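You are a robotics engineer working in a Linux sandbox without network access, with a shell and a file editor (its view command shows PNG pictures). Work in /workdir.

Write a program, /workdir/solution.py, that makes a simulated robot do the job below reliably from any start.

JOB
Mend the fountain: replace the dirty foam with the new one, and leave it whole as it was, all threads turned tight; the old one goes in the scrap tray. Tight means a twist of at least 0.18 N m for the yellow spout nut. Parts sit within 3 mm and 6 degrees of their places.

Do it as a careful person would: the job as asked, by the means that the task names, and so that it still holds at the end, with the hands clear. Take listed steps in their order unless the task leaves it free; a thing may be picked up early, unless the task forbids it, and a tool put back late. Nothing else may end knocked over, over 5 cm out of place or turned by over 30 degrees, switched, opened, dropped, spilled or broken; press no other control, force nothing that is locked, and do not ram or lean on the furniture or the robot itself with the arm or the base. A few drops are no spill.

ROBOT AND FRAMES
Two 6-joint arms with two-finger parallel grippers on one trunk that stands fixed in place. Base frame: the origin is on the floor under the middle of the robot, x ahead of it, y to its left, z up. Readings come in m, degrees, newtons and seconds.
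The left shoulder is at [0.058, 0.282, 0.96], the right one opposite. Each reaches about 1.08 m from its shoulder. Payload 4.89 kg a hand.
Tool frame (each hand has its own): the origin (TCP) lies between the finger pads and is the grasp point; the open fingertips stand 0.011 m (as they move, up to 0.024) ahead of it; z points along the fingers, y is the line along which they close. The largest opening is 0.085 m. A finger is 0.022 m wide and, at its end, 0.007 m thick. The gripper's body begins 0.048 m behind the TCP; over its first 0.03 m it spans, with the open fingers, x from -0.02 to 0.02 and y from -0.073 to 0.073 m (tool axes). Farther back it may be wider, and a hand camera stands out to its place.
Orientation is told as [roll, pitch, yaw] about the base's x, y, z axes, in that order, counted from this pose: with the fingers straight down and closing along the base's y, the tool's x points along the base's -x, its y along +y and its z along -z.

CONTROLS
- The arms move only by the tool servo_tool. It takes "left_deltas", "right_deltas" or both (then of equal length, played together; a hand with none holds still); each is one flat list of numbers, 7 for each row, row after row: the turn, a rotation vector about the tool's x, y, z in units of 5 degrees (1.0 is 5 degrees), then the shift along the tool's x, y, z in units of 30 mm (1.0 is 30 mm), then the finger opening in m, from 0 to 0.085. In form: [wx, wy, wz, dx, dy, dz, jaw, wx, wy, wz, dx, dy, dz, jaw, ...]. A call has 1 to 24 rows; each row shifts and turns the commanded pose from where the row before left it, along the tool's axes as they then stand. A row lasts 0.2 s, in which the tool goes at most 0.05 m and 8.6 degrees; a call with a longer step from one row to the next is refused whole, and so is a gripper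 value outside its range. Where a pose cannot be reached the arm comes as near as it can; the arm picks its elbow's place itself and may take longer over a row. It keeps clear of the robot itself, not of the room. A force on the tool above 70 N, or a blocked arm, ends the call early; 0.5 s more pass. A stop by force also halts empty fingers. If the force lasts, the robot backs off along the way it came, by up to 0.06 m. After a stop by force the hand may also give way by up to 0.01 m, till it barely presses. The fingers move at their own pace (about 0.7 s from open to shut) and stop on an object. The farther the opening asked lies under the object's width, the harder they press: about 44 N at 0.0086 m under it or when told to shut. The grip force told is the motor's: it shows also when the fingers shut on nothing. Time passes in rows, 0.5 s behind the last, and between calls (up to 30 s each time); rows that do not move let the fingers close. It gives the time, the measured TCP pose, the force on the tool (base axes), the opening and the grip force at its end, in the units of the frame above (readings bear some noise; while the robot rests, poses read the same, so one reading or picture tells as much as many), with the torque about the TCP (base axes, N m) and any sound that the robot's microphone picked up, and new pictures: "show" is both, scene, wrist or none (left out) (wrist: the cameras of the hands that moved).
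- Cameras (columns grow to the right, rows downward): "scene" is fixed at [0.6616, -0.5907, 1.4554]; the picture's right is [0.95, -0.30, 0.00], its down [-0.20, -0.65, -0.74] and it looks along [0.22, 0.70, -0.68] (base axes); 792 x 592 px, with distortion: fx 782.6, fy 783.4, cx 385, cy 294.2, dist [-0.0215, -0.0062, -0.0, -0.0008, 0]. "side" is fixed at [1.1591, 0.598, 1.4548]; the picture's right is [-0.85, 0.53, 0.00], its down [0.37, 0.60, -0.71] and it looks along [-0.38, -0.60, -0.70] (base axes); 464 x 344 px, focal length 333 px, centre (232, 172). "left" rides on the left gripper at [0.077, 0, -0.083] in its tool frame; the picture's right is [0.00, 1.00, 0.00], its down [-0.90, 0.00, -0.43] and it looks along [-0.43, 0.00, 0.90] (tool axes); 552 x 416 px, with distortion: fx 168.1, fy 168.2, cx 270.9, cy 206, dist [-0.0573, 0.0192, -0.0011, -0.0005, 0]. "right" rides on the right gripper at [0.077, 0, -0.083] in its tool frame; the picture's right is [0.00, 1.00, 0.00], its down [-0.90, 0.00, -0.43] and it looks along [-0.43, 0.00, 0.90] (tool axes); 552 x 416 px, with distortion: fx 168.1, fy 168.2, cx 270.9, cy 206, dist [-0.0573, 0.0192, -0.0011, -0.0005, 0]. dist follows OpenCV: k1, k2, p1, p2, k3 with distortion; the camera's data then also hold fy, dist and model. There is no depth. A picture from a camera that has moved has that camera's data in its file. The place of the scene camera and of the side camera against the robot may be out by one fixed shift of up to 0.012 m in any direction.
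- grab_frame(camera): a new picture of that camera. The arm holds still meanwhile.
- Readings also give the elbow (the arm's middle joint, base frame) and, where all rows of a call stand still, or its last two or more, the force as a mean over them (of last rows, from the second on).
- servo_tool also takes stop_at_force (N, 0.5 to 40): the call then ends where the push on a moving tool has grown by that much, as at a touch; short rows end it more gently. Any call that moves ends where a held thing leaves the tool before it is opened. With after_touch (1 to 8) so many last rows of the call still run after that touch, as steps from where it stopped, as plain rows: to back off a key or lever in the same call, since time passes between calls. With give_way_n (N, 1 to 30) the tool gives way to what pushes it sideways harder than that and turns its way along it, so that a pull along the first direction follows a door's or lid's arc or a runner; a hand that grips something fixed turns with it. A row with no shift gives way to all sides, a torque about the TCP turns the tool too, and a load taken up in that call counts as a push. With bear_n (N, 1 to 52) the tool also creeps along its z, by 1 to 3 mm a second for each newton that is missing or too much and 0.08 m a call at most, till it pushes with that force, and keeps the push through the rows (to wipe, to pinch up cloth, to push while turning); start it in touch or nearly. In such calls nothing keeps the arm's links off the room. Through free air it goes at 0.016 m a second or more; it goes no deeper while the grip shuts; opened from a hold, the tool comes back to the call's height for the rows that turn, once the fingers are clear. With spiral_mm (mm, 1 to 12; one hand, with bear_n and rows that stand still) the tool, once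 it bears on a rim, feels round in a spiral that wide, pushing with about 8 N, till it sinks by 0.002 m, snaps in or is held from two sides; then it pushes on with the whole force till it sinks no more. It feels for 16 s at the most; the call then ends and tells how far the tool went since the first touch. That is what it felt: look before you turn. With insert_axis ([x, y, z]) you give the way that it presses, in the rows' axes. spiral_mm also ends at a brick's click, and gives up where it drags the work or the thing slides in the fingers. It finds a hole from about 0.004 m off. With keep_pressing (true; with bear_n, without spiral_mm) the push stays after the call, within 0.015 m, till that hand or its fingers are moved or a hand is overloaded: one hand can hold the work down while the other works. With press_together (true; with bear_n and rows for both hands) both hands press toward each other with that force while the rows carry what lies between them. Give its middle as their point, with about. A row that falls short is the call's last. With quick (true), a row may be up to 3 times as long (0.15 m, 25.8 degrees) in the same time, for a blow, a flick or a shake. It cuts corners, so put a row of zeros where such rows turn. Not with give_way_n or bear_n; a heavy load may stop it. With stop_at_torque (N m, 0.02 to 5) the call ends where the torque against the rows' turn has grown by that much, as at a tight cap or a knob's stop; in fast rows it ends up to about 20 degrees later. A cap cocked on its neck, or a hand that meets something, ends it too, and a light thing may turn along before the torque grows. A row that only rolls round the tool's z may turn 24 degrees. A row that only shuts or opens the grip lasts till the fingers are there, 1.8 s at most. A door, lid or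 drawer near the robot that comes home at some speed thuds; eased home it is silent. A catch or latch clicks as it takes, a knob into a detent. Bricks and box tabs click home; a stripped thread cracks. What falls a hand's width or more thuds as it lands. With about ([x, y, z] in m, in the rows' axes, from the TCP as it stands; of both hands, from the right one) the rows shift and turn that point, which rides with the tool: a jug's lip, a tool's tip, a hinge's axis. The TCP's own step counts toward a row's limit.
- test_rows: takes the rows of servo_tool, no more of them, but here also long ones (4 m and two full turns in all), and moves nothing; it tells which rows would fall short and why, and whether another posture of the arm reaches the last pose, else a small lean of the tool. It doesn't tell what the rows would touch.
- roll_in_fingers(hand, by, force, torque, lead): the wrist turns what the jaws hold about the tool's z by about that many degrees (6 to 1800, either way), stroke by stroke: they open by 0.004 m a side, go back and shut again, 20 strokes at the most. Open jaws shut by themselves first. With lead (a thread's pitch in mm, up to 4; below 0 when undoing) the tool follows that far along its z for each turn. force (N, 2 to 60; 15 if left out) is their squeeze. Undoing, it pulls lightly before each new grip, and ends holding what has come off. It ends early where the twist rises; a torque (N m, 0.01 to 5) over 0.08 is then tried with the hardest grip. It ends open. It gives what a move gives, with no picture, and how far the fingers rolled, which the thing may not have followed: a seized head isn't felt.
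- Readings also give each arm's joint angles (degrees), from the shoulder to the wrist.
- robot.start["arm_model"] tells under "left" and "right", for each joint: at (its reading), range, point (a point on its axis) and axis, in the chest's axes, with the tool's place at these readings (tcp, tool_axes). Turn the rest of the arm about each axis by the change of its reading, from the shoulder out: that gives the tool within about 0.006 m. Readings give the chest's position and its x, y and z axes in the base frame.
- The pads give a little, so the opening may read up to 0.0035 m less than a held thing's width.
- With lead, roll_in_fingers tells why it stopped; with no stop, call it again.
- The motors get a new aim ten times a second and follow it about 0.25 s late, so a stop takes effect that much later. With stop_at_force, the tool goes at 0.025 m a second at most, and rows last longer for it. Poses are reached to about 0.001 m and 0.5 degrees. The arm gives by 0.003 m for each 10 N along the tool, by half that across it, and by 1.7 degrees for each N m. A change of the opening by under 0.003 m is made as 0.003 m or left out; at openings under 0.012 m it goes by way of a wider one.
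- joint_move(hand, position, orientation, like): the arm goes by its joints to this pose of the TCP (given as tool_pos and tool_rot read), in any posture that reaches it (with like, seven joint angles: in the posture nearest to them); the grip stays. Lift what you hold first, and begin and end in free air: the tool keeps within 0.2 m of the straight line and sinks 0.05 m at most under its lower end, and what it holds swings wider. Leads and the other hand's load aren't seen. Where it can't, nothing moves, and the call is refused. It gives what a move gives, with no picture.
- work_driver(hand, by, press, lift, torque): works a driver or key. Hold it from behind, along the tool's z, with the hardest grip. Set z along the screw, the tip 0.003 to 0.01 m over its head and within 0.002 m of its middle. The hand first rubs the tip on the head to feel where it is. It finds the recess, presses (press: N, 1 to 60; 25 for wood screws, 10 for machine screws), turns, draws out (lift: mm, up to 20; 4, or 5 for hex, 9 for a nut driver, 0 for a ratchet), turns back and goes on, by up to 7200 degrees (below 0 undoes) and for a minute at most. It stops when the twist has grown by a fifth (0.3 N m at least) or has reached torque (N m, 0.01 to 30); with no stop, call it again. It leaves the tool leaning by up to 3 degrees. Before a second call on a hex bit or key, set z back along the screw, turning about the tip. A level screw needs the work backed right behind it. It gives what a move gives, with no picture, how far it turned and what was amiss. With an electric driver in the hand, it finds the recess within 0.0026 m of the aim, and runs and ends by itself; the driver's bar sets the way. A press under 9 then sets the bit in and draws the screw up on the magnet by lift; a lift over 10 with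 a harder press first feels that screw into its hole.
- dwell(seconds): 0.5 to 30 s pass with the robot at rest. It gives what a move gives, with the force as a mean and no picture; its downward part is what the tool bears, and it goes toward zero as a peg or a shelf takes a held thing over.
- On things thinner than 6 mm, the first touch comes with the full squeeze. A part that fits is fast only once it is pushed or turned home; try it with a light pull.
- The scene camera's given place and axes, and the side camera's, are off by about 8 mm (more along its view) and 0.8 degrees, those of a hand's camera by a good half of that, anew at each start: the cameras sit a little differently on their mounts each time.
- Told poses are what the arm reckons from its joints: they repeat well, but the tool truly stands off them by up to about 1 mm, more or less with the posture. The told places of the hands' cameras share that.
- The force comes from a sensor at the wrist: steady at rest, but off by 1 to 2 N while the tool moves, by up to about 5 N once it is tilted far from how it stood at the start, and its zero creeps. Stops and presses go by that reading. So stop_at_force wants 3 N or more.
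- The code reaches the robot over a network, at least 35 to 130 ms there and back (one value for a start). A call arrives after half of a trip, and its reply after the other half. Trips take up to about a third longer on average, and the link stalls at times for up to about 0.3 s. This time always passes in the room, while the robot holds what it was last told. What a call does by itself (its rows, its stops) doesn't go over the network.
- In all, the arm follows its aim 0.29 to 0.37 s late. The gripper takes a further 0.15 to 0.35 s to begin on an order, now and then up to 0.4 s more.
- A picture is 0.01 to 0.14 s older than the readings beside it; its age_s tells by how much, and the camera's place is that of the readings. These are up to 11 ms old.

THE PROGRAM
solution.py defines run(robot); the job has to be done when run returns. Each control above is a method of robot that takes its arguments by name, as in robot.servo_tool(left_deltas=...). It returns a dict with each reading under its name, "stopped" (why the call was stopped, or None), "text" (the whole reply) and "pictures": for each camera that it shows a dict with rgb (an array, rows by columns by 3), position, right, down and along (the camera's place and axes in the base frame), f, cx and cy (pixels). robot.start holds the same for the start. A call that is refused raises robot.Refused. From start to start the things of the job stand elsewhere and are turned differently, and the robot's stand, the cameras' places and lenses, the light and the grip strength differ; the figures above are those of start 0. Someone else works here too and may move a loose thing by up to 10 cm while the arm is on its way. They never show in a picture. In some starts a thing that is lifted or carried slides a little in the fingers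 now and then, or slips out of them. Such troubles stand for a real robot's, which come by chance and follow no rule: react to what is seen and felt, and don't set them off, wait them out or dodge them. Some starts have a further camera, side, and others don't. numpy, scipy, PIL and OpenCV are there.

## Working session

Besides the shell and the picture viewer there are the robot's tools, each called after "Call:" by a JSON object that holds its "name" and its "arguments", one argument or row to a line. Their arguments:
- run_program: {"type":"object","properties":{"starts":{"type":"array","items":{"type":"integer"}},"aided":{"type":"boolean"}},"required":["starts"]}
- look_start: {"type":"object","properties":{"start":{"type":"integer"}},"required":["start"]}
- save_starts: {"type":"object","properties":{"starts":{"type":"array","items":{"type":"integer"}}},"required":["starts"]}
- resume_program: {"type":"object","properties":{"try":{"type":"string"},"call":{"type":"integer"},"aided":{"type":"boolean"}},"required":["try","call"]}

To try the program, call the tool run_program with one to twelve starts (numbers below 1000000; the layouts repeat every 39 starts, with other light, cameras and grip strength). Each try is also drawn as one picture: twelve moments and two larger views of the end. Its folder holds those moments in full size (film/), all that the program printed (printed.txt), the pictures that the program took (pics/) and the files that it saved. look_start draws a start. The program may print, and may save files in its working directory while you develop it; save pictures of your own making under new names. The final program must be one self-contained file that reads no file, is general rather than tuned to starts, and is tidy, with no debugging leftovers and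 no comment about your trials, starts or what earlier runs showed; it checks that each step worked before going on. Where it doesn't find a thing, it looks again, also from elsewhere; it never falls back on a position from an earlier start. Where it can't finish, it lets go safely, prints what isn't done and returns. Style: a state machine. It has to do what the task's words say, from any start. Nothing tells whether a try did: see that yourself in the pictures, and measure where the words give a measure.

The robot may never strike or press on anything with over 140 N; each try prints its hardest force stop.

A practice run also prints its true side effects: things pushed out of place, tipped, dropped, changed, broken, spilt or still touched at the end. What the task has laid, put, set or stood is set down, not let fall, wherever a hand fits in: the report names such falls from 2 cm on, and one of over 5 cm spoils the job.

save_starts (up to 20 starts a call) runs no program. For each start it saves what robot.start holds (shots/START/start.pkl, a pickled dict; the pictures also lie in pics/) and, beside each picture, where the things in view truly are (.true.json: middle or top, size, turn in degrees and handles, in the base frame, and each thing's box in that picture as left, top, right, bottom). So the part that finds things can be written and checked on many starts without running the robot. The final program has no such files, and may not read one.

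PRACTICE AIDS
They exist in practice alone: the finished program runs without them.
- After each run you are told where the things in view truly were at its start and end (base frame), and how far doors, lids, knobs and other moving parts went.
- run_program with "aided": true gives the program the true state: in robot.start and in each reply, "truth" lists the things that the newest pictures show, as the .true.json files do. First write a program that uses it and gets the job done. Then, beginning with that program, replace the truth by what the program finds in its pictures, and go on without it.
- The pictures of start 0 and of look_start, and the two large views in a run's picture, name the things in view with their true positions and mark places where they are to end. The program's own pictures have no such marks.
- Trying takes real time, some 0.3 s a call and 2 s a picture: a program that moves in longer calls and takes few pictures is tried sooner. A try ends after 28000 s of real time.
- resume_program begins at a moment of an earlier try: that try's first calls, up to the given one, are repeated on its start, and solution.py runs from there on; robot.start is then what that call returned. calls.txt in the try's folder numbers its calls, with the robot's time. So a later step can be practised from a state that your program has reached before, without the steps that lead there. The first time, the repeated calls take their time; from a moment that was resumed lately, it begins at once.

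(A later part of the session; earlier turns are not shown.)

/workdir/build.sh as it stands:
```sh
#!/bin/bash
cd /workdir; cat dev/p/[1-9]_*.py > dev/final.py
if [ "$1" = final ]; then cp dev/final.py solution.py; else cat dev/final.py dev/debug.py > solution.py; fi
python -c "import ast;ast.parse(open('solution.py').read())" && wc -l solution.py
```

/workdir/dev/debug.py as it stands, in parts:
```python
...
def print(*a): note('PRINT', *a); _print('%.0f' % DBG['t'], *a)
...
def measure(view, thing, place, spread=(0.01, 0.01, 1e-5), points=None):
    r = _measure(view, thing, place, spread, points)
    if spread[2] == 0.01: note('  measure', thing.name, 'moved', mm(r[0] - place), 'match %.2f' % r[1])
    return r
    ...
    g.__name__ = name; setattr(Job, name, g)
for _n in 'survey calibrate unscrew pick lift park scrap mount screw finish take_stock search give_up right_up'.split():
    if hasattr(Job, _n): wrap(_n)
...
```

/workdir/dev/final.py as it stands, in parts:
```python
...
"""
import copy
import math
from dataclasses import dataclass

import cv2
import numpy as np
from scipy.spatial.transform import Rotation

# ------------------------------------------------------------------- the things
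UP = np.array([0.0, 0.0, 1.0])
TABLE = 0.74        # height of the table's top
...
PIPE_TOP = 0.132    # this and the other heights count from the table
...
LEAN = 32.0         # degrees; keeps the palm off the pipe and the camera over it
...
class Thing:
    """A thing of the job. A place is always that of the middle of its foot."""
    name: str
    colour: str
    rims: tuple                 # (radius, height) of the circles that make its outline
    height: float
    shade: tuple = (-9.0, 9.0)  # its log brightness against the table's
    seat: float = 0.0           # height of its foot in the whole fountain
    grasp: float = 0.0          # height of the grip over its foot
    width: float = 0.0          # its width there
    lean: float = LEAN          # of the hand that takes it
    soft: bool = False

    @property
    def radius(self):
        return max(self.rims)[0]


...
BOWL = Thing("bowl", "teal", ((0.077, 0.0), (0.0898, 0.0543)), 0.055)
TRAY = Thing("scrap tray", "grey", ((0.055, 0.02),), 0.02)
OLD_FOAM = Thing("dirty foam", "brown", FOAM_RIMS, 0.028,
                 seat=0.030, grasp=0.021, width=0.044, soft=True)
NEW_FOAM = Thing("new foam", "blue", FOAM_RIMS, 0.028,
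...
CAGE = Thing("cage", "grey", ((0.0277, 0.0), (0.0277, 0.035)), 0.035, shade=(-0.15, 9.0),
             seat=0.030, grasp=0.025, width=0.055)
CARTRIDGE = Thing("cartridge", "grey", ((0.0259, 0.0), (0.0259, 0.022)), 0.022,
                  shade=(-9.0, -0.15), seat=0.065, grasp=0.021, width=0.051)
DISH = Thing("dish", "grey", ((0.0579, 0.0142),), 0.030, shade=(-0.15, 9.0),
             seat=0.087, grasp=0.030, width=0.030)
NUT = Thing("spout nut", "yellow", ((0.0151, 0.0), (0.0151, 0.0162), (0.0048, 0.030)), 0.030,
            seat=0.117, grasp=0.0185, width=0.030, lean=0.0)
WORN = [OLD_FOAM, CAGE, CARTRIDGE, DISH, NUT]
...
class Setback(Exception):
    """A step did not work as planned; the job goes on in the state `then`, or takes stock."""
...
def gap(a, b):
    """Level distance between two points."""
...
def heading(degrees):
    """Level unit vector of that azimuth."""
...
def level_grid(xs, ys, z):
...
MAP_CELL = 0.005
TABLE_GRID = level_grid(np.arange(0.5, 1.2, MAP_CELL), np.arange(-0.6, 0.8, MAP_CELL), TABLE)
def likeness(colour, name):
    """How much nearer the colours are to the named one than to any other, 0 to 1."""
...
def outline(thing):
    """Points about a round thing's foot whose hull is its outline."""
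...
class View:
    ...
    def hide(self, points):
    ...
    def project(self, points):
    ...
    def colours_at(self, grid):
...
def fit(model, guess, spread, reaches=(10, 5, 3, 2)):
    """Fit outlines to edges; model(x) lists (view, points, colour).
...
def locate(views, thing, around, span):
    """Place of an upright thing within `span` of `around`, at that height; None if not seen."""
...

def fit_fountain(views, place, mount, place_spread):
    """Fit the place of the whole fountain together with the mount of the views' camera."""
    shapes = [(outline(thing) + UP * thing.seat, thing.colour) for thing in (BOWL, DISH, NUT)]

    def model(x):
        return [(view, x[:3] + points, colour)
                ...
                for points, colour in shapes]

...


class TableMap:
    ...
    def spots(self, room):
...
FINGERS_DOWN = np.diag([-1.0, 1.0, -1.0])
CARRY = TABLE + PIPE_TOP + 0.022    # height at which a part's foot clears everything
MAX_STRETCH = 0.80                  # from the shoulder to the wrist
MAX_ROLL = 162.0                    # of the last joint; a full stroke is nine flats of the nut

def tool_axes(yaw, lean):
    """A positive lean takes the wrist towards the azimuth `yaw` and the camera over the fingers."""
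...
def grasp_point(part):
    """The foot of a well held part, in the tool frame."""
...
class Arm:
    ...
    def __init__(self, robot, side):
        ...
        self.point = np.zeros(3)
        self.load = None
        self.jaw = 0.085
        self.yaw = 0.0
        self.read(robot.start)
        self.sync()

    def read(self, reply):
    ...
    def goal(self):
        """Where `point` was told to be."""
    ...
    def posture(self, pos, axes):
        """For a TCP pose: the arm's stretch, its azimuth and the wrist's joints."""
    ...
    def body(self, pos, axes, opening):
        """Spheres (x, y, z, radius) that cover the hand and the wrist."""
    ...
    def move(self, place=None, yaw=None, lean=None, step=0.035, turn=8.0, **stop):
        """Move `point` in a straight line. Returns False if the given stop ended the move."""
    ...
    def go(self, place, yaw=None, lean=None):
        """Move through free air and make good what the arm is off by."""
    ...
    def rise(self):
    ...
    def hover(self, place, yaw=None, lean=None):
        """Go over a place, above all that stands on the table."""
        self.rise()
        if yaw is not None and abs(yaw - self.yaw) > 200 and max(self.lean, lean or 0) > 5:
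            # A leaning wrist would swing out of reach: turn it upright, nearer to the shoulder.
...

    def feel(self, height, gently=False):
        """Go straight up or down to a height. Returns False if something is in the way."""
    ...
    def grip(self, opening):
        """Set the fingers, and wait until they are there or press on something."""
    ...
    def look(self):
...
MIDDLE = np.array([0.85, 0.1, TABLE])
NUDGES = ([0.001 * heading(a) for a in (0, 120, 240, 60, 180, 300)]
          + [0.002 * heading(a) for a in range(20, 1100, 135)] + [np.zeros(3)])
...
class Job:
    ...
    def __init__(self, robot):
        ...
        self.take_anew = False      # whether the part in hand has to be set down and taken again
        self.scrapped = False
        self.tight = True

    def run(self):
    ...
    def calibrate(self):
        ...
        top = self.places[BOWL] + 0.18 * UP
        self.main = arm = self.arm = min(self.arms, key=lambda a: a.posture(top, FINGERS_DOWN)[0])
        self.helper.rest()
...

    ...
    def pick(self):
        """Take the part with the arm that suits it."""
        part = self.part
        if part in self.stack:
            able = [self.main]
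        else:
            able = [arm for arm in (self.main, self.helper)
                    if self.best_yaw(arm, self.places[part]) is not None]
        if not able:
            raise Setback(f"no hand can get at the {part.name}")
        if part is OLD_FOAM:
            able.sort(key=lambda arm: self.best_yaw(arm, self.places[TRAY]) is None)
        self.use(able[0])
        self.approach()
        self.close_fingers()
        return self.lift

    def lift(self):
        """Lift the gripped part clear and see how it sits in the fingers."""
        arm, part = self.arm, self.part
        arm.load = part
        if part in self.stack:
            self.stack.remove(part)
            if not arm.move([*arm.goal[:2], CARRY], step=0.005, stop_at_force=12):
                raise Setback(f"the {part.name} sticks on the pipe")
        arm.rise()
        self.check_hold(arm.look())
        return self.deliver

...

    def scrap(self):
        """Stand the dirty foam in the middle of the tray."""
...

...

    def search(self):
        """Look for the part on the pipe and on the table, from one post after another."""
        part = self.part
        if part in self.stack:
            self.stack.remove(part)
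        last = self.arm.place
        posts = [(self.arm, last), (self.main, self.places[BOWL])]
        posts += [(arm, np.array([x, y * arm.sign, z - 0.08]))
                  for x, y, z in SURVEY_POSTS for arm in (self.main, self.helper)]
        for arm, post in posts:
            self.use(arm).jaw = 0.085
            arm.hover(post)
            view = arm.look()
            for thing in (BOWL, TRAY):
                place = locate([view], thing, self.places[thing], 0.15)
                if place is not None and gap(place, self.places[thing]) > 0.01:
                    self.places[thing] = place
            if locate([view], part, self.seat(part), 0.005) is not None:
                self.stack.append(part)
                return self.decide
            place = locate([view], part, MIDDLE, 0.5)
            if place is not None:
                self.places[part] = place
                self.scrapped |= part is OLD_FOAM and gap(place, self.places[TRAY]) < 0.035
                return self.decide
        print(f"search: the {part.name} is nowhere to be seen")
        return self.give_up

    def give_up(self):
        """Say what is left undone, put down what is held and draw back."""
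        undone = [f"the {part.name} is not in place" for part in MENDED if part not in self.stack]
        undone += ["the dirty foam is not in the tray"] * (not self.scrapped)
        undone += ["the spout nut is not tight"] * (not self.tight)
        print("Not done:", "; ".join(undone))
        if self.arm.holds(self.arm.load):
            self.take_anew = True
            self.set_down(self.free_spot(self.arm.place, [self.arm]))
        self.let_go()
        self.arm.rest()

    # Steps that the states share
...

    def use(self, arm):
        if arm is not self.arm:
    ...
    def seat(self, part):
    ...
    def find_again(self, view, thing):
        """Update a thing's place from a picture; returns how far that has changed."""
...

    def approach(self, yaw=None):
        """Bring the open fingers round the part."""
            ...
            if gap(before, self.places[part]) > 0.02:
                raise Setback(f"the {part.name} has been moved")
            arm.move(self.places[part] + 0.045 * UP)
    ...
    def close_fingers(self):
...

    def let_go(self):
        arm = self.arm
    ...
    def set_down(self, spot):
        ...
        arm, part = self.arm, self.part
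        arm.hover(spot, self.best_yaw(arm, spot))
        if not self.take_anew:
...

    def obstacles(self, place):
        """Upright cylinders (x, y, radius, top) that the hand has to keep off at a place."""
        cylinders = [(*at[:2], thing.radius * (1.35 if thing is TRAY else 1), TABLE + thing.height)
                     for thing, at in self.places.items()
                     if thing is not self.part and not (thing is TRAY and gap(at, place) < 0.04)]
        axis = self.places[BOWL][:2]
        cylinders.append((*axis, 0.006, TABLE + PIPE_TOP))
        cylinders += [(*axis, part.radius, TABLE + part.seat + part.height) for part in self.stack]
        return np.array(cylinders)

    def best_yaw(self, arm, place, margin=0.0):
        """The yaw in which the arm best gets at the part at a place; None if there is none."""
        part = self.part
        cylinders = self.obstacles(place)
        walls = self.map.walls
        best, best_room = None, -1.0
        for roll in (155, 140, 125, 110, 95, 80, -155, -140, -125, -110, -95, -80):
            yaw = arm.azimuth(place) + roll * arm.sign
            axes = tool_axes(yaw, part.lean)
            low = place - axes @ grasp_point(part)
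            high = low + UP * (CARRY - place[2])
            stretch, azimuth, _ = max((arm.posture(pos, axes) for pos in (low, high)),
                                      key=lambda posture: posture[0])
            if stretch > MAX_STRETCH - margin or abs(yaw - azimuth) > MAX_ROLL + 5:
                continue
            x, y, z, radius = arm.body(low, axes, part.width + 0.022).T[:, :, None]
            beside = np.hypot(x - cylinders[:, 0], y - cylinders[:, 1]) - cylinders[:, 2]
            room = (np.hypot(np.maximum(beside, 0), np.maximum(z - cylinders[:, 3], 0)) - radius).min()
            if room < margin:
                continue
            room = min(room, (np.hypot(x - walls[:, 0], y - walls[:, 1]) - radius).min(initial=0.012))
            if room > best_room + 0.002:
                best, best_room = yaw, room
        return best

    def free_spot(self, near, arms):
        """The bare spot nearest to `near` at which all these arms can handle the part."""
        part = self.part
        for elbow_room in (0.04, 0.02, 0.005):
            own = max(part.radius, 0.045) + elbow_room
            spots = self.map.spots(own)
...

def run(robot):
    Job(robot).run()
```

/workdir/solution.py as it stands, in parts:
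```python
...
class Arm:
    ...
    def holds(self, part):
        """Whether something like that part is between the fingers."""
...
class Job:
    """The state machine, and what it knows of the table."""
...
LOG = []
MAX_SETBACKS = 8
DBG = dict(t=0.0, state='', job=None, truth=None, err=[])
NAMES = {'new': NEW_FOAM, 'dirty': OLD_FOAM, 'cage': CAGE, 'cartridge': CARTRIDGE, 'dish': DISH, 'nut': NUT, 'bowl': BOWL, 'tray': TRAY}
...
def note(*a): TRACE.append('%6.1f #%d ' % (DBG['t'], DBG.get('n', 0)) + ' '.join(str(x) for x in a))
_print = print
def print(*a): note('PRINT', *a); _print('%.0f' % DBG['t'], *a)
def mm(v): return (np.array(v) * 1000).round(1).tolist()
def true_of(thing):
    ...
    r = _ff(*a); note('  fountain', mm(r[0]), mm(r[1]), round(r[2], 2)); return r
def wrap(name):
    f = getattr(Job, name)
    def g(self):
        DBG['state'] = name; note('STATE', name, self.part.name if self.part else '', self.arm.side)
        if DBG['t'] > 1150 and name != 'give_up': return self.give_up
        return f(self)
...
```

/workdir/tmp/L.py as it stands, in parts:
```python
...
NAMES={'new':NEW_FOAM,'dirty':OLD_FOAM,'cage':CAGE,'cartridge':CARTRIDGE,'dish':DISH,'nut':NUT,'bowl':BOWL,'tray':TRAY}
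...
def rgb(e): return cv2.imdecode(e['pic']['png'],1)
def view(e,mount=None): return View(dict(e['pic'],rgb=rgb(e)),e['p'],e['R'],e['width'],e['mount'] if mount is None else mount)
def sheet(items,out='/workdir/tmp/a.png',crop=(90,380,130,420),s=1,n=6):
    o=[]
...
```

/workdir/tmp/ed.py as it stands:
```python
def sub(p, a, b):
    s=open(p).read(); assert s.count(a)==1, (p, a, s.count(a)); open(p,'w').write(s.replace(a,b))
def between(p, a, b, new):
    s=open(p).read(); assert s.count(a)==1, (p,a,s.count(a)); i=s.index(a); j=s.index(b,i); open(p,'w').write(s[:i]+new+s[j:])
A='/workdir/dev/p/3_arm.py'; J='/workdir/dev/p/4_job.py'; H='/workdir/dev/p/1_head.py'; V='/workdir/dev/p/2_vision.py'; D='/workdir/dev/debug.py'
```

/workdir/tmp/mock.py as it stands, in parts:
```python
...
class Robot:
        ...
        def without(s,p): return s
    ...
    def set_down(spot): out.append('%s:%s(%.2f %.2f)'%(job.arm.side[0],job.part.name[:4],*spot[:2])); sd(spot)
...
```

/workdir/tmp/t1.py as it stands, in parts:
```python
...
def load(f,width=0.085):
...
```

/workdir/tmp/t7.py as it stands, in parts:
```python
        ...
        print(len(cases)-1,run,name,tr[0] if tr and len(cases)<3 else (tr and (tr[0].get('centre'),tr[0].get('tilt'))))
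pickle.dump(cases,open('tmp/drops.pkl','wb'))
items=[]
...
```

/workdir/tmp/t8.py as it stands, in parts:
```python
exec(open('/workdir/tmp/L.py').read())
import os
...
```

```bash
cd /workdir && cat > tmp/pose.py <<'E'
from scipy import ndimage
def turned_outline(part, axis):
    """Points about the middle of a part whose axis points that way."""
    turn = Rotation.align_vectors([axis], [UP])[0]
    return turn.apply(outline(part)[::3] - UP * part.height / 2)

def blobs(views, part, spots):
    grid = (spots[:, :, None] + np.arange(0.008, 0.15, 0.005)[:, None] * UP)
    flat = grid.reshape(len(grid), -1, 3)
    votes = count = 0
    for view in views:
        colour, seen = view.colours_at(flat)
        votes, count = votes + likeness(colour, part.colour) * seen, count + seen
    solid = ((votes / np.maximum(count, 2)) ** 4).reshape(grid.shape[:3])
    solid = ndimage.gaussian_filter(solid, part.radius / 0.01, mode="constant")
    peaks = (solid > 0.2) & (solid == ndimage.maximum_filter(solid, 7))
    return grid[peaks][np.argsort(-solid[peaks])], np.sort(solid[peaks])[::-1]

def fit_pose(views, part, middle):
    best = (0.0, None, None)
    for start in [UP, -UP] + [heading(a + 30 * z) * 0.87 + 0.5 * z * UP for z in (1, -1) for a in range(0, 360, 72)]:
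        if part is not NUT and start[2] < 0: continue
        sides = Rotation.align_vectors([start], [UP])[0].as_matrix()
        def axis(x):
            a = sides @ [x[3], x[4], 1.0]
            return a / np.linalg.norm(a)
        def model(x):
            points = x[:3] + turned_outline(part, axis(x))
            return [(view, points, part.colour) for view in views]
        x, match = fit(model, [*middle, 0, 0], [0.01] * 3 + [0.5] * 2, reaches=(8, 5, 3, 3, 2))
        if match > best[0]: best = (match, x[:3], axis(x))
    return best
E
cat > tmp/t9.py <<'E'
exec(open('/workdir/tmp/L.py').read()); exec(open('/workdir/tmp/pose.py').read())
cases=pickle.load(open('tmp/drops.pkl','rb')); ims=[]
PIPE=Thing('pipe','grey',((0.006,0.03),(0.006,0.132)),0.132); PED=Thing('pump','grey',((0.028,0.008),(0.028,0.03)),0.03)
for i,c in enumerate(cases):
    if i==5: continue
    part=NAMES[c['key']]; e=c['views'][0]; P={t:e['places'][t.name] for t in NAMES.values() if t.name in e['places'] and t is not part}
    stack=[t for t in WORN if t.name not in e['places']]
    views=[]
    for e in c['views'][:3]:
        v=view(e)
        if part.colour=='grey':
            for t,p in P.items():
                if t.colour=='grey': v.hide(p+outline(t)*([1.4,1.4,1] if t is TRAY else 1))
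            for t in stack+[PIPE,PED]:
                if t.colour=='grey': v.hide(P[BOWL]+UP*t.seat+outline(t))
        views.append(v)
    t0=time.time(); tr=np.array(c['truth']['centre'])
    g=level_grid(np.arange(-.15,.15,.005)+tr[0]-0.03,np.arange(-.15,.15,.005)+tr[1]+.02,TABLE)
    b,s=blobs(views,part,g); t1=time.time()
    if not len(b): print(i,c['key'],'no blob'); continue
    k=np.argmin(np.linalg.norm(b-tr,axis=1)); m,x,a=fit_pose(views,part,b[k])
    print(i,c['key'],'blob',k,s[:4],(b[k]-tr)*1000,'match %.2f'%m,None if x is None else ((x-tr)*1000,'tilt %.0f vs %s'%(np.degrees(np.arccos(a[2])),c['truth']['tilt'])),'%.1f %.1fs'%(t1-t0,time.time()-t1))
    for e,v in list(zip(c['views'],views))[:2]:
        im=cv2.resize(rgb(e)[:,:,::-1]//(2-v.clear[...,None]),None,fx=3,fy=3,interpolation=cv2.INTER_CUBIC)
        if x is not None:
            for p in v.project(x+turned_outline(part,a)): cv2.circle(im,tuple(((p+.5)*3-.5).round().astype(int)),0,(0,0,255),1)
        cx,cy=(v.project(tr)*3).astype(int); im=np.pad(im,((200,200),(200,200),(0,0)))[cy+85:cy+315,cx+85:cx+315].copy(); cv2.putText(im,str(i),(4,16),0,.6,(0,0,255),2); ims.append(im)
while len(ims)%8: ims.append(ims[0]*0)
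cv2.imwrite('tmp/a.png',np.vstack([np.hstack(ims[i:i+8]) for i in range(0,len(ims),8)]))
E
python tmp/t9.py
```

```text
0 cartridge blob 0 [0.77 0.26] [ 0.  0. -2.] match 0.85 (array([-0.14, -0.83,  0.74]), 'tilt 52 vs 130') 0.1 0.6s
1 nut blob 0 [0.75] [0. 0. 5.] match 0.83 (array([0.49, 0.34, 1.38]), 'tilt 138 vs 134') 0.1 1.1s
2 nut blob 0 [0.73] [-5.  0. -9.] match 0.79 (array([ -1.42,   0.89, -11.03]), 'tilt 151 vs 29') 0.1 1.2s
3 nut blob 0 [0.74] [0. 0. 3.] match 0.99 (array([ 0.24,  1.4 , -0.79]), 'tilt 88 vs 90') 0.1 1.2s
4 dirty blob 1 [0.77 0.75 0.54] [0. 0. 5.] match 0.89 (array([ 0.52,  1.18, -0.84]), 'tilt 2 vs 178') 0.1 0.5s
6 cage blob 0 [0.74] [ 0.  0. 16.] match 0.97 (array([-0.53, -0.97,  2.93]), 'tilt 1 vs 180') 0.1 0.5s
7 dirty blob 2 [0.78 0.76 0.7  0.26] [0. 0. 1.] match 0.88 (array([-0.31, -0.86, -2.06]), 'tilt 44 vs 145') 0.1 0.6s
8 nut blob 0 [0.75] [0. 0. 3.] match 0.95 (array([ 0.2 , -0.27, -3.83]), 'tilt 117 vs 90') 0.1 1.2s
9 cage blob 0 [0.71 0.24] [ 0.  0. 16.] match 0.97 (array([-0.87, -0.02,  2.26]), 'tilt 2 vs 180') 0.1 0.5s
10 nut blob 0 [0.79] [ 5.  0. -1.] match 0.66 (array([-0.24, -0.32, -1.14]), 'tilt 79 vs 78') 0.1 1.1s
11 cartridge blob 0 [0.79 0.32] [-5.  0. -2.] match 0.81 (array([-2.81,  0.1 ,  0.95]), 'tilt 58 vs 120') 0.1 0.7s
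12 cartridge blob 0 [0.8] [ 0. -5.  1.] match 0.81 (array([ 0.99, -1.71,  2.24]), 'tilt 43 vs 41') 0.1 0.6s
13 nut blob 0 [0.66] [0. 0. 9.] match 0.92 (array([-0.71, -0.44, -2.07]), 'tilt 132 vs 126') 0.1 1.6s
14 dirty blob 0 [0.71 0.62 0.49 0.45] [0. 0. 6.] match 0.84 (array([ 0.07, -0.36, -0.27]), 'tilt 5 vs 0') 0.1 0.6s
15 cage blob 0 [0.8  0.36 0.35] [5. 0. 4.] match 0.92 (array([0.43, 0.02, 1.35]), 'tilt 26 vs 19') 0.1 0.5s
16 dish blob 0 [0.37] [-15.  15. -29.] match 0.79 (array([0.44, 0.92, 0.15]), 'tilt 39 vs 42') 0.1 0.4s
```

```bash
cd /workdir && cp -r dev/p dev/p_v1 && python - <<'E'
exec(open('tmp/ed.py').read())
# head
sub(H,'''import numpy as np
from scipy.spatial''','''import numpy as np
from scipy import ndimage
from scipy.spatial''')
sub(H,'''    width: float = 0.0          # its width there
''','''    waist: float = 0.0          # the same for a grip from the side
    width: float = 0.0          # its width there
''')
s=open(H).read()
s=s.replace("grasp=0.021, width=0.044","grasp=0.021, waist=0.014, width=0.044").replace("grasp=0.025, width","grasp=0.025, waist=0.0175, width").replace("seat=0.065, grasp=0.021, width","seat=0.065, grasp=0.021, waist=0.011, width").replace("grasp=0.030, width","grasp=0.030, waist=0.022, width").replace("grasp=0.0185, width","grasp=0.0185, waist=0.012, width")
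s=s.replace('''TRAY = Thing(''','''PUMP = Thing("pump", "grey", ((0.026, 0.008), (0.026, 0.030)), 0.030)
PIPE = Thing("pipe", "grey", ((0.006, 0.030), (0.006, PIPE_TOP)), PIPE_TOP)
TRAY = Thing(''')
open(H,'w').write(s)
# vision
sub(V,'''def fit_fountain(''','''def lumps(views, part, table):
    """Points over the marked cells of the table at which all views show the part's colour."""
    grid = TABLE_GRID[:, :, None] + np.arange(0.008, 0.15, MAP_CELL)[:, None] * UP
    votes = count = 0
    for view in views:
        colour, seen = view.colours_at(grid.reshape(len(grid), -1, 3))
        votes, count = votes + likeness(colour, part.colour) * seen, count + seen
    solid = ((votes / np.maximum(count, 2)) ** 4).reshape(grid.shape[:3])
    size = part.radius / MAP_CELL
    score = (ndimage.gaussian_filter(solid, size / 2, mode="constant")
             - ndimage.gaussian_filter(solid, [size * 1.5, size * 1.5, size / 2], mode="constant"))
    peaks = (score > 0.1) & (score == ndimage.maximum_filter(score, 7)) & table[..., None]
    return grid[peaks][np.argsort(-score[peaks])][:4]


def fit_pose(views, part, guess, axis):
    """Fit the waist and the axis of a part that lies about like that; also returns the match."""
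    first = Rotation.align_vectors([axis], [UP])[0]
    points = outline(part)[::3] - UP * part.waist

    def turn(x):
        return first * Rotation.from_rotvec([x[3], x[4], 0.0])

    def model(x):
        return [(view, x[:3] + turn(x).apply(points), part.colour) for view in views]

    x, match = fit(model, [*guess, 0, 0], [0.01] * 3 + [0.5] * 2, reaches=(8, 5, 3, 3, 2))
    return x[:3], turn(x).apply(UP), match


def find_stray(views, part, table, top):
    """Waist and axis of a part that may lie anyhow; None if it is not seen.

    Where its two ends look alike, the one that points more towards `top` is its top.
    """
    axes = [UP] + [0.87 * heading(a) + 0.5 * UP for a in range(0, 360, 72)]
    if part is NUT:
        axes += [-axis for axis in axes[1:]]
    poses = [fit_pose(views, part, lump, axis) for lump in lumps(views, part, table) for axis in axes]
    poses = [pose for pose in poses if pose[2] > 0.6 and pose[0][2] > TABLE]
    if not poses:
        return None
    waist, axis, _ = max(poses, key=lambda pose: pose[2] + 0.04 * pose[1][2])
    if part is CAGE and abs(axis[2]) > 0.7:
        # Only its top has a bore, which is darker than what lies round it.
        ends = waist + np.outer([1, -1], axis * part.waist)
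        light = sum(view.colours_at(ends[None])[0][0, :, 2] for view in views)
        top = axis * (light[1] - light[0])
    return waist, -axis if part is not NUT and axis @ top < 0 else axis


def fit_fountain(''')
# arm
sub(A,'''MAX_ROLL = 162.0 ''','''LEANS = (-35, 55)                   # between these the hand keeps off the table
WAIST = 0.014 * UP                  # a part's waist in a grip from the side, in the tool frame
MAX_ROLL = 162.0 ''')
sub(A,'''        self.load = None
        self.jaw''','''        self.load = None
        self.level = 0.0    # the lean at which the load is to be set down
        self.jaw''')
sub(A,'max(self.lean, lean or 0) > 5:','max(abs(self.lean), abs(lean or 0)) > 5:')
# job
sub(J,'''NUDGES = (''','''SEARCH_POSTS = [np.array([0.8, y, TABLE]) for y in (0.45, -0.25, 0.1)]
NUDGES = (''')
sub(J,'''        self.scrapped = False
''','''        self.stray = None           # waist and axis of a part that has to be rescued
        self.tilt = 0.0             # of the part that was last rescued, towards the hand's yaw
        self.scrapped = False
''')
sub(J,'''            raise Setback(f"no hand can get at the {part.name}")''','''            raise Setback(f"the {part.name} stands out of the way", then=self.search)''')
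sub(J,'''        arm.load = part
        if part in self.stack:
            self.stack.remove(part)
            if not arm.move([*arm.goal[:2], CARRY], step=0.005, stop_at_force=12):
                raise Setback(f"the {part.name} sticks on the pipe")
        arm.rise()
''','''        arm.load, arm.level, self.tilt = part, part.lean, 0.0
        if part in self.stack:
            self.stack.remove(part)
            self.draw_out(CARRY)
        arm.rise()
''')
between(J,'''        arm, part = self.arm, self.part
        if part is OLD_FOAM:
            near = self.places[TRAY]''','''    def scrap(''','''        part = self.part
        if part is OLD_FOAM:
            taker = self.nearest_arm(self.places[TRAY])
            side = math.copysign(0.2, self.places[TRAY][1] - self.places[BOWL][1])
        else:
            taker, side = self.main, 0.2 * self.main.sign
        self.set_down(self.free_spot([0.78, self.places[BOWL][1] + side], taker))
        if self.take_anew:
            return self.search
        self.find_again(self.arm.look(), part)
        return self.decide

''')
sub(J,'''self.arm = min(self.arms, key=lambda a: a.posture(top, FINGERS_DOWN)[0])''','''self.arm = self.nearest_arm(top)''')
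between(J,'''    def search(self):''','''    def give_up(''','''    def search(self):
        """Look for the part on the pipe and on the table, from one post after another."""
        part = self.part
        if part in self.stack:
            self.stack.remove(part)
        self.places.pop(part, None)
        top = -tool_axes(self.arm.yaw, self.tilt)[:, 2]
        posts = [self.arm.place, self.places[BOWL]] + SEARCH_POSTS
        for _ in range(8):
            post = posts.pop(0)
            posts.append(post)
            views = self.look_round(post)
            if locate(views[:1], part, self.seat(part), 0.005) is not None:
                self.stack.append(part)
                return self.decide
            self.stray = find_stray(self.without_lookalikes(views), part, self.map.room > 0, top)
            if self.stray and gap(self.stray[0], post) < 0.07:
                return self.judge
            if self.stray:
                posts.insert(0, self.stray[0])
        print(f"search: the {part.name} is nowhere to be seen")
        return self.give_up

    def judge(self):
        """Go on with the part that was found, if it stands where a hand can take it as usual."""
        part = self.part
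        waist, axis = self.stray
        place = np.array([*waist[:2], self.places[BOWL][2]])
        if part is OLD_FOAM and gap(place, self.places[TRAY]) < 0.035:
            self.scrapped = True
        elif axis[2] < 0.85 or waist[2] - part.waist > place[2] + 0.007:
            raise Setback(f"the {part.name} does not stand on the table", then=self.rescue)
        elif all(self.best_yaw(arm, place) is None for arm in self.arms):
            raise Setback(f"the usual grip cannot get at the {part.name}", then=self.rescue)
        self.places[part] = place
        return self.decide

    def rescue(self):
        """Take a stray part by its waist, to be set down upright or, failing that, on its side."""
        part = self.part
        waist, axis = self.stray
        arm, yaw, lean, turn, self.tilt = self.rescue_grip(waist, axis)
        high = np.array([*waist[:2], CARRY + part.radius + 0.02])
        self.use(arm).rise()
        arm.point, arm.jaw = WAIST, part.width + 0.022
        arm.hover(high, yaw, lean)
        arm.go(waist + UP * (part.radius + 0.025))
        if not arm.feel(waist[2]) and arm.place[2] > waist[2] + 0.008:
            raise Setback(f"something is in the way to the {part.name}")
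        self.close_fingers()
        arm.load, arm.level, self.take_anew = part, lean - turn, True
        self.draw_out(high[2])
        under = part.waist if self.tilt == 0 else part.radius
        arm.point = WAIST - tool_axes(0, arm.level).T @ UP * under
        return self.park

''')
sub(J,'''            self.set_down(self.free_spot(self.arm.place, [self.arm]))''','''            self.set_down(self.free_spot(self.arm.place))''')
sub(J,'''    def use(self, arm):''','''    def nearest_arm(self, place):
        return min(self.arms, key=lambda arm: arm.posture(place, FINGERS_DOWN)[0])

    def use(self, arm):''')
sub(J,'''    def approach(self, yaw=None):''','''    def look_round(self, place):
        """Views of a place from above and from two sides; they also check the bowl and the tray."""
        near_main = self.main.posture(place, FINGERS_DOWN)[0] < MAX_STRETCH + 0.1
        arm = self.use(self.main if near_main else self.nearest_arm(place))
        height = CARRY + self.part.radius
        if arm.goal[2] < height:
            arm.move([*arm.goal[:2], height])
        arm.point, arm.jaw = grasp_point(CAGE), 0.085
        ahead = arm.azimuth(place)
        out = arm.posture(place, tool_axes(ahead + 180, LEAN))[0]
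        place = np.array([*place[:2], height]) - heading(ahead) * max(out - MAX_STRETCH + 0.04, 0)
        views = []
        for shift in (0, 0.14 * heading(ahead + 120), 0.14 * heading(ahead - 120)):
            arm.hover(place + shift, ahead + 155 * arm.sign, LEAN)
            views.append(arm.look())
        for thing in (BOWL, TRAY):
            seen = locate(views[:1], thing, self.places[thing], 0.15)
            if seen is not None and gap(seen, self.places[thing]) > 0.01:
                self.places[thing] = seen
        return views

    def without_lookalikes(self, views):
        """The views with the known things that have the part's colour masked out."""
        known = {**self.places, **{thing: self.seat(thing) for thing in (PUMP, PIPE, *self.stack)}}
        for thing, place in known.items():
            if thing.colour == self.part.colour:
                points = place + outline(thing) * [*[1.4 if thing is TRAY else 1.0] * 2, 1.0]
                views = [view.without(points) for view in views]
        return views

    def approach(self, yaw=None):''')
s=open(J).read()
s=s.replace('''raise Setback(f"the {part.name} has been moved")''','''raise Setback(f"the {part.name} has been moved", then=self.decide)''')
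open(J,'w').write(s)
sub(J,'''    def let_go(self):''','''    def draw_out(self, height):
        """Lift the part in hand slowly, and not against any force."""
        if not self.arm.move([*self.arm.goal[:2], height], step=0.005, stop_at_force=12):
            raise Setback(f"the {self.part.name} does not come up freely")

    def let_go(self):''')
sub(J,'''        arm.hover(spot, self.best_yaw(arm, spot))''','''        arm.hover(spot, self.best_yaw(arm, spot, held=True), arm.level)''')
between(J,'''    def obstacles(self, place):''','''def run(robot)''','''    def obstacles(self, place):
        """Upright tubes (x, y, inner radius, outer radius, top) for the hand to keep off."""
        axis = self.places[BOWL][:2]
        tubes = [(*axis, 0.072, BOWL.radius, 0.025), (*axis, 0.082, BOWL.radius, BOWL.height)]
        for thing in (PUMP, PIPE, *self.stack):
            radius, rim = max(thing.rims)
            tubes += [(*axis, -1, radius, thing.seat + rim),
                      (*axis, -1, thing.width / 2, thing.seat + thing.height)]
        for thing, at in self.places.items():
            if thing not in (BOWL, self.part) and not (thing is TRAY and gap(at, place) < 0.04):
                tubes.append((*at[:2], -1, thing.radius * (1.35 if thing is TRAY else 1), thing.height))
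        return np.array(tubes) + [0, 0, 0, 0, TABLE]

    def room(self, arm, pos, yaw, lean, tubes, reserve=0.0):
        """Room of the open hand at a pose, to the things and to the leaflet; -1 if out of reach."""
        axes = tool_axes(yaw, lean)
        stretch, azimuth, _ = max((arm.posture(p, axes) for p in (pos, pos + UP * (CARRY - TABLE))),
                                  key=lambda posture: posture[0])
        if stretch > MAX_STRETCH - reserve or abs(yaw - azimuth) > MAX_ROLL + 5:
            return -1.0, -1.0
        x, y, z, radius = arm.body(pos, axes, self.part.width + 0.022).T[:, :, None]
        out = np.hypot(x - tubes[:, 0], y - tubes[:, 1])
        beside = np.maximum(np.maximum(out - tubes[:, 3], tubes[:, 2] - out), 0)
        walls = self.map.walls
        return ((np.hypot(beside, np.maximum(z - tubes[:, 4], 0)) - radius).min(),
                (np.hypot(x - walls[:, 0], y - walls[:, 1]) - radius).min(initial=1.0))

    def best_yaw(self, arm, place, margin=0.0, held=False):
        """The best yaw for the usual grip, or the present one, at a place; None if there is none."""
        lean, point = (arm.level, arm.point) if held else (self.part.lean, grasp_point(self.part))
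        tubes = self.obstacles(place)
        best, best_room = None, -1.0
        for roll in (155, 140, 125, 110, 95, 80, -155, -140, -125, -110, -95, -80):
            yaw = arm.azimuth(place) + roll * arm.sign
            room = self.room(arm, place - tool_axes(yaw, lean) @ point, yaw, lean, tubes, margin)
            if room[0] >= margin and min(*room, 0.012) > best_room + 0.002:
                best, best_room = yaw, min(*room, 0.012)
        return best

    def rescue_grip(self, waist, axis):
        """Arm, yaw and lean to take a stray part with, how far to turn it, and its tilt then."""
        tubes = self.obstacles(waist)
        along = math.degrees(math.atan2(axis[1], axis[0]))
        low, high = (-LEAN, LEAN) if self.part is DISH else LEANS
        grips = []
        for arm, off in itertools.product(self.arms, range(0, 360, 15)):
            middle = arm.azimuth(waist)
            yaw = middle + (along + off - middle + 180) % 360 - 180
            tilt = math.degrees(math.atan2(axis @ heading(yaw), axis[2]))
            askew = abs(axis @ heading(yaw + 90))
            if askew > 0.3:     # the fingers can only move it
                turn, left = 0.0, tilt
            else:
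                left = 0.0 if abs(tilt) < 105 else math.copysign(90, tilt)
                turn = np.clip(tilt - left, -90, 90)
            for lean in range(LEANS[0], LEANS[1] + 1, 5):
                if low <= lean - turn <= high:
                    room, wall = self.room(arm, waist - tool_axes(yaw, lean) @ WAIST, yaw, lean, tubes)
                    merit = (min(room, wall + 0.015, 0.01) - 0.012 * min(askew, 0.3) / 0.3
                             + 0.002 * (arm is self.main) - 5e-5 * abs(lean - turn / 2 - 10))
                    if min(room, wall + 0.015) > -0.015:
                        grips.append((merit, (arm, yaw, lean, turn, left)))
        if not grips:
            raise Setback(f"no hand can get at the {self.part.name}", then=self.give_up)
        return max(grips, key=lambda grip: grip[0])[1]

    def free_spot(self, near, taker=None):
        """The bare spot nearest to `near` at which the part can be set down and taken again."""
        for elbow_room in (0.04, 0.02, 0.005):
            own = max(self.part.radius, 0.045) + elbow_room
            spots = self.map.spots(own)
            for x, y, _, radius, _ in self.obstacles(np.zeros(3)):
                spots = spots[np.hypot(spots[:, 0] - x, spots[:, 1] - y) > radius + own]
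            for spot in sorted(spots, key=lambda spot: gap(spot, near))[:600]:
                if (self.best_yaw(self.arm, spot, elbow_room / 4, held=True) is not None
                        and (not taker or self.best_yaw(taker, spot, elbow_room / 4) is not None)):
                    return np.array([*spot[:2], self.places[BOWL][2]])
        raise Setback(f"there is no room for the {self.part.name}")


''')
sub(H,'import copy\n','import copy\nimport itertools\n')
sub(D,"give_up right_up","give_up judge rescue")
E
./build.sh; cat tmp/mock.py
```

```text
1301 solution.py
from L import *
import L as M
from cam import load
class Refused(Exception): pass
class Robot:
    Refused=Refused
    def __init__(s,i):
        s.start,s.T=load(i); s.r={k:v for k,v in s.start.items() if k!='pictures'}; s.t=0; s.turns=0; s.maxD=0; s.maxroll=0; s.calls=0
        s.P={n:[np.array(s.r[n+'_tool_pos']),Rotation.from_euler('xyz',s.r[n+'_tool_rot'],degrees=True).as_matrix()@FINGERS_DOWN] for n in('left','right')}
    def servo_tool(s,left_deltas=None,right_deltas=None,**kw):
        n='left' if left_deltas else 'right'; rows=np.array(left_deltas or right_deltas).reshape(-1,7); assert len(rows)<=24; p,R=s.P[n]; job=s.job; arm=[a for a in job.arms if a.side==n][0]; stop=None; s.calls+=1; s.t+=.6
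        tw=0
        for w in rows:
            a=np.linalg.norm(w[:3])*5; assert a<=(24 if w[0]==w[1]==0 else 8.6) and np.linalg.norm(w[3:6])*.03<=.05 and 0<=w[6]<=.085,w
            p=p+R@w[3:6]*.03; R=R@Rotation.from_rotvec(np.radians(w[:3]*5)).as_matrix(); s.t+=.2
            s.maxD=max(s.maxD,arm.posture(p,R)[0])
            if job.part is NUT and w[6]<.03 and NUT in job.stack: s.turns-=w[2]*5/360
            if job.part is NUT and w[6]<.03 and s.turns<0: tw=-s.turns*360*.013
            if 'stop_at_torque' in kw and tw>.13: stop='torque'; break
        if 'stop_at_force' in kw and job.part is NUT and NUT in job.stack and w[6]<.03 and s.turns<6.2 and w[5]<0: stop='force'
        s.P[n]=[p,R]; r=s.r; r[n+'_tool_pos']=p.tolist(); r[n+'_tool_rot']=Rotation.from_matrix(R@FINGERS_DOWN).as_euler('xyz',degrees=True).tolist()
        part=job.part; r[n+'_width']=max(w[6],part.width) if part and not part.soft else w[6]; r[n+'_finger_force']=2. if part and w[6]<part.width else 0
        r[n+'_ft_torque']=[0,0,-tw]; r['stopped']=stop; return dict(r)
    def grab_frame(s,camera): return dict(pictures=s.start['pictures'])
def mock(i,verbose=False):
    rb=Robot(i); T=rb.T; out=[]
    def loc(views,th,around,span):
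        if span>.2:
            t=T[{BOWL:'dog fountain bowl',NEW_FOAM:'new foam',TRAY:'scrap tray'}[th]]; return np.array([*t.get('top',t.get('centre'))[:2],.74])
        return np.array(around)
    M.locate=loc; M.measure=lambda v,th,p,*a,**k:(np.array(p),1.); M.fit_fountain=lambda v,p,m,sp:(p,m,1.)
    class Map:
        def __init__(s,v,places):
            G=TABLE_GRID; s.room=np.minimum(np.minimum(G[...,0]-.62,1.03-G[...,0]),np.minimum(G[...,1]+.45,.7-G[...,1])); s.walls=G[(G[...,0]>1.03)][::3]
        spots=TableMap.spots
    M.TableMap=Map
    class V:
        def without(s,p): return s
        def set_mount(s,m): return s
    Arm.look=lambda s:V()
    job=rb.job=Job(rb); sd=job.set_down
    def set_down(spot): out.append('%s:%s(%.2f %.2f)'%(job.arm.side[0],job.part.name[:4],*spot[:2])); sd(spot)
    job.set_down=set_down; M.print=lambda *a: out.append(' '.join(a)[:40])
    t=time.time(); job.run(); print(i,'t%.0f'%rb.t,rb.calls,'D%.3f'%rb.maxD,'cpu%.1f'%(time.time()-t),*out)
if __name__=='__main__':
    for i in map(int,sys.argv[1:]) if sys.argv[1:] else range(39): mock(i)
```

```bash
cd /workdir/tmp && time python mock.py 2>&1 | sed 's/The fountain is whole.*/OK/' | cut -c1-200
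```

```text
0 t537 299 D0.748 cpu1.8 l:spou(0.79 0.26) l:dish(0.74 0.36) l:cart(0.88 0.30) l:cage(0.88 0.42) l:dirt(0.76 -0.13) r:dirt(0.92 -0.16) OK
1 t501 284 D0.756 cpu1.2 l:spou(0.79 0.48) l:dish(0.74 0.59) l:cart(0.88 0.53) l:cage(0.71 0.41) l:dirt(0.81 0.06) OK
2 t535 299 D0.761 cpu2.2 l:spou(0.79 0.36) l:dish(0.74 0.47) l:cart(0.88 0.41) l:cage(0.71 0.29) l:dirt(0.71 -0.03) r:dirt(0.96 -0.11) OK
3 t522 287 D0.791 cpu1.8 r:spou(0.73 -0.16) r:dish(0.73 -0.34) r:cart(0.71 0.09) r:cage(0.82 0.15) r:dirt(0.92 -0.26) OK
4 t537 299 D0.793 cpu1.5 l:spou(0.79 0.41) l:dish(0.74 0.30) l:cart(0.74 0.50) l:cage(0.88 0.45) l:dirt(0.83 -0.01) r:dirt(0.96 -0.11) OK
5 t502 285 D0.791 cpu1.1 l:spou(0.79 0.44) l:dish(0.74 0.54) l:cart(0.74 0.35) l:cage(0.88 0.48) l:dirt(0.92 -0.11) OK
6 t537 300 D0.753 cpu1.5 l:spou(0.79 0.44) l:dish(0.74 0.54) l:cart(0.88 0.48) l:cage(0.71 0.36) l:dirt(0.74 0.08) r:dirt(0.92 -0.16) OK
7 t536 299 D0.807 cpu1.5 l:spou(0.79 0.33) l:dish(0.74 0.23) l:cart(0.74 0.42) l:cage(0.88 0.38) l:dirt(0.79 -0.13) r:dirt(0.96 -0.11) OK
8 t535 299 D0.750 cpu1.4 l:spou(0.79 0.41) l:dish(0.74 0.51) l:cart(0.88 0.45) l:cage(0.94 0.35) l:dirt(0.88 0.00) r:dirt(0.92 -0.16) OK
9 t537 299 D0.807 cpu1.3 l:spou(0.79 0.32) l:dish(0.73 0.21) l:cart(0.74 0.41) l:cage(0.88 0.36) l:dirt(0.86 -0.09) r:dirt(0.96 -0.21) OK
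10 t535 299 D0.746 cpu1.2 l:spou(0.79 0.38) l:dish(0.74 0.48) l:cart(0.88 0.33) l:cage(0.89 0.45) l:dirt(0.71 -0.10) r:dirt(0.92 -0.11) OK
11 t503 285 D0.799 cpu1.0 l:spou(0.79 0.42) l:dish(0.74 0.53) l:cart(0.74 0.33) l:cage(0.88 0.47) l:dirt(0.86 0.03) OK
12 t537 299 D0.752 cpu1.3 l:spou(0.79 0.45) l:dish(0.74 0.56) l:cart(0.71 0.38) l:cage(0.88 0.50) l:dirt(0.74 0.08) r:dirt(0.92 -0.16) OK
13 t501 284 D0.748 cpu1.2 l:spou(0.79 0.44) l:dish(0.74 0.54) l:cart(0.88 0.48) l:cage(0.94 0.38) l:dirt(0.81 0.01) OK
14 t537 300 D0.763 cpu2.1 l:spou(0.79 0.42) l:dish(0.74 0.53) l:cart(0.74 0.33) l:cage(0.88 0.47) l:dirt(0.76 -0.01) r:dirt(0.96 -0.16) OK
15 t535 299 D0.753 cpu1.0 l:spou(0.79 0.39) l:dish(0.74 0.50) l:cart(0.88 0.44) l:cage(0.94 0.33) l:dirt(0.85 0.00) r:dirt(0.92 -0.16) OK
16 t539 299 D0.743 cpu1.3 l:spou(0.79 0.50) l:dish(0.74 0.60) l:cart(0.88 0.45) l:cage(0.89 0.57) l:dirt(0.82 0.11) r:dirt(0.92 -0.16) OK
17 t501 284 D0.768 cpu1.1 l:spou(0.79 0.39) l:dish(0.74 0.50) l:cart(0.74 0.30) l:cage(0.88 0.44) l:dirt(0.76 -0.15) OK
18 t501 284 D0.766 cpu1.1 l:spou(0.79 0.38) l:dish(0.74 0.48) l:cart(0.71 0.30) l:cage(0.88 0.42) l:dirt(0.92 -0.06) OK
19 t536 299 D0.782 cpu1.6 l:spou(0.79 0.30) l:dish(0.74 0.41) l:cart(0.71 0.23) l:cage(0.89 0.41) l:dirt(0.79 -0.09) r:dirt(0.96 -0.11) OK
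20 t535 299 D0.763 cpu1.3 l:spou(0.79 0.35) l:dish(0.74 0.45) l:cart(0.88 0.39) l:cage(0.71 0.27) l:dirt(0.73 -0.03) r:dirt(0.92 -0.26) OK
21 t535 299 D0.784 cpu1.2 l:spou(0.79 0.27) l:dish(0.74 0.38) l:cart(0.71 0.20) l:cage(0.88 0.32) l:dirt(0.79 -0.10) r:dirt(0.92 -0.21) OK
22 t537 299 D0.756 cpu2.2 l:spou(0.79 0.47) l:dish(0.74 0.57) l:cart(0.88 0.51) l:cage(0.71 0.39) l:dirt(0.76 0.11) r:dirt(0.96 -0.11) OK
23 t535 299 D0.759 cpu1.8 l:spou(0.79 0.36) l:dish(0.74 0.47) l:cart(0.88 0.41) l:cage(0.71 0.29) l:dirt(0.76 -0.12) r:dirt(0.92 -0.16) OK
24 t536 299 D0.761 cpu1.3 l:spou(0.79 0.36) l:dish(0.74 0.47) l:cart(0.71 0.29) l:cage(0.88 0.41) l:dirt(0.77 -0.04) r:dirt(0.96 -0.11) OK
25 t536 299 D0.802 cpu1.4 l:spou(0.79 0.36) l:dish(0.74 0.47) l:cart(0.88 0.41) l:cage(0.74 0.27) l:dirt(0.76 -0.01) r:dirt(0.96 -0.11) OK
26 t536 299 D0.790 cpu1.8 l:spou(0.79 0.39) l:dish(0.74 0.50) l:cart(0.74 0.30) l:cage(0.88 0.44) l:dirt(0.77 0.02) r:dirt(0.96 -0.11) OK
27 t536 299 D0.756 cpu1.3 l:spou(0.79 0.24) l:dish(0.74 0.35) l:cart(0.88 0.20) l:cage(0.89 0.32) l:dirt(0.71 -0.12) r:dirt(0.92 -0.26) OK
28 t537 300 D0.763 cpu1.4 l:spou(0.79 0.48) l:dish(0.74 0.59) l:cart(0.74 0.39) l:cage(0.88 0.53) l:dirt(0.74 0.06) r:dirt(0.96 -0.06) OK
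29 t500 284 D0.763 cpu1.2 l:spou(0.79 0.38) l:dish(0.74 0.48) l:cart(0.71 0.30) l:cage(0.88 0.42) l:dirt(0.83 -0.14) OK
30 t501 285 D0.782 cpu1.3 l:spou(0.79 0.38) l:dish(0.74 0.48) l:cart(0.88 0.42) l:cage(0.74 0.29) l:dirt(0.81 -0.10) OK
31 t535 299 D0.750 cpu1.3 l:spou(0.79 0.41) l:dish(0.74 0.51) l:cart(0.88 0.45) l:cage(0.94 0.35) l:dirt(0.74 0.02) r:dirt(0.92 -0.16) OK
32 t535 299 D0.748 cpu1.3 l:spou(0.79 0.36) l:dish(0.74 0.47) l:cart(0.88 0.41) l:cage(0.92 0.30) l:dirt(0.85 -0.03) r:dirt(0.92 -0.21) OK
33 t537 299 D0.793 cpu1.2 l:spou(0.79 0.42) l:dish(0.74 0.53) l:cart(0.74 0.33) l:cage(0.88 0.47) l:dirt(0.77 0.02) r:dirt(0.96 -0.11) OK
34 t535 299 D0.757 cpu1.4 l:spou(0.79 0.35) l:dish(0.74 0.45) l:cart(0.88 0.39) l:cage(0.94 0.29) l:dirt(0.74 -0.03) r:dirt(0.92 -0.26) OK
35 t535 299 D0.750 cpu1.4 l:spou(0.79 0.41) l:dish(0.74 0.51) l:cart(0.88 0.45) l:cage(0.94 0.35) l:dirt(0.79 0.02) r:dirt(0.92 -0.16) OK
36 t539 300 D0.795 cpu1.3 l:spou(0.79 0.21) l:dish(0.74 0.32) l:cart(0.71 0.14) l:cage(0.88 0.26) l:dirt(0.74 -0.31) r:dirt(0.92 -0.26) OK
37 t534 299 D0.762 cpu1.4 l:spou(0.79 0.35) l:dish(0.74 0.45) l:cart(0.88 0.39) l:cage(0.71 0.27) l:dirt(0.71 -0.07) r:dirt(0.96 -0.11) OK
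38 t499 284 D0.792 cpu1.1 l:spou(0.79 0.35) l:dish(0.74 0.45) l:cart(0.88 0.39) l:cage(0.71 0.27) l:dirt(0.92 -0.11) OK
real	0m57.362s
user	0m49.706s
sys	0m1.244s
```

```bash
cd /workdir && cat > dev/exp3.py <<'E'

MAX_SETBACKS = 40
TLIMIT = 2200
BUILD_UP = False
def dropper(name):
    f = getattr(Job, name)
    def g(self):
        arm, part = self.arm, self.part
        if 'rng' not in DBG:
            DBG['rng'] = np.random.default_rng(int(abs(self.robot.start['left_tool_pos'][0] * 1e4 + self.robot.start['right_tool_pos'][1] * 1e5))); DBG['done'] = set()
        rng = DBG['rng']
        key = (part, name == 'mount')
        if key in DBG['done'] or self.take_anew or (BUILD_UP and name != 'mount'): return f(self)
        DBG['done'].add(key); d = heading(rng.uniform(0, 360)); where = 'bowl' if rng.uniform() < 0.5 else 'table'
        if where == 'bowl':
            arm.hover(self.places[BOWL] + d * rng.uniform(0.002, 0.075))
            arm.load = None; arm.grip(part.width + 0.02)
        else:
            spot = self.free_spot([0.85, self.places[BOWL][1] + 0.22 * self.main.sign])
            arm.hover(spot - 0.03 * d, self.best_yaw(arm, spot), part.lean + rng.uniform(-25, 15))
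            arm.load = None; arm.jaw = part.width + 0.02
            try: arm.move(arm.goal + 0.06 * d, step=0.015)
            except Setback: pass
        self.robot.dwell(seconds=1.5)
        arm.look(); t, tilt = true_of(part)
        print('DROP', part.name, where, None if t is None else mm(t - self.places[BOWL]), tilt)
        return self.take_stock
    g.__name__ = name; setattr(Job, name, g)
for _n in ('park', 'scrap', 'mount'): dropper(_n)
_decide = Job.decide
def decide(self):
    if self.scrapped and not BUILD_UP: return None
    return _decide(self)
Job.decide = decide
_give_up = Job.give_up
def give_up(self):
    if self.arm.holds(self.arm.load) or self.part is OLD_FOAM or BUILD_UP or DBG['t'] > TLIMIT or self.part is None: return _give_up(self)
    print('SKIP', self.part.name); self.places[self.part] = np.array([0.3, 0.9, TABLE]); self.take_anew = False
    return self.decide
Job.give_up = give_up
E
python - <<'E'
exec(open('/workdir/tmp/ed.py').read())
sub(D,"DBG['t'] > 1150","DBG['t'] > TLIMIT")
sub(D,"MAX_SETBACKS = 8\n","MAX_SETBACKS = 10\nTLIMIT = 1300\n")
sub(D,"def wrap(name):","""_fs = find_stray
def find_stray(views, part, table, top):
    r = _fs(views, part, table, top); c = [t for e in LOG[-3:] for t in e['truth'] or [] if any(k in t['name'] and th is part for k, th in NAMES.items())]
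    LOG[-1]['stray'] = dict(part=part.name, top=top, result=r, truth=c[0] if c else None, table=table, stack=[t.name for t in DBG['job'].stack])
    mid = None if r is None else r[0] + r[1] * (part.height / 2 - part.waist)
    note('  STRAY', part.name, None if r is None else (mm(mid), 'tilt %.0f' % np.degrees(np.arccos(r[1][2])), 'az %.0f' % np.degrees(np.arctan2(r[1][1], r[1][0]))), 'TRUE', c and (mm(c[0]['centre']), c[0].get('tilt'))); return r
_rg = Job.rescue_grip
def rescue_grip(self, waist, axis):
    r = _rg(self, waist, axis); note('  GRIP', r[0].side, np.round(r[1:])); return r
Job.rescue_grip = rescue_grip
def wrap(name):""")
sub(D,"def print(*a): note('PRINT', *a); _print('%.0f' % DBG['t'], *a)","def print(*a): note('PRINT', *a); QUIET or _print('%.0f' % DBG['t'], *a)\nQUIET = False")
E
echo "QUIET = True" >> dev/exp3.py; ./build.sh && cat dev/exp3.py >> solution.py
```

```text
1313 solution.py
```

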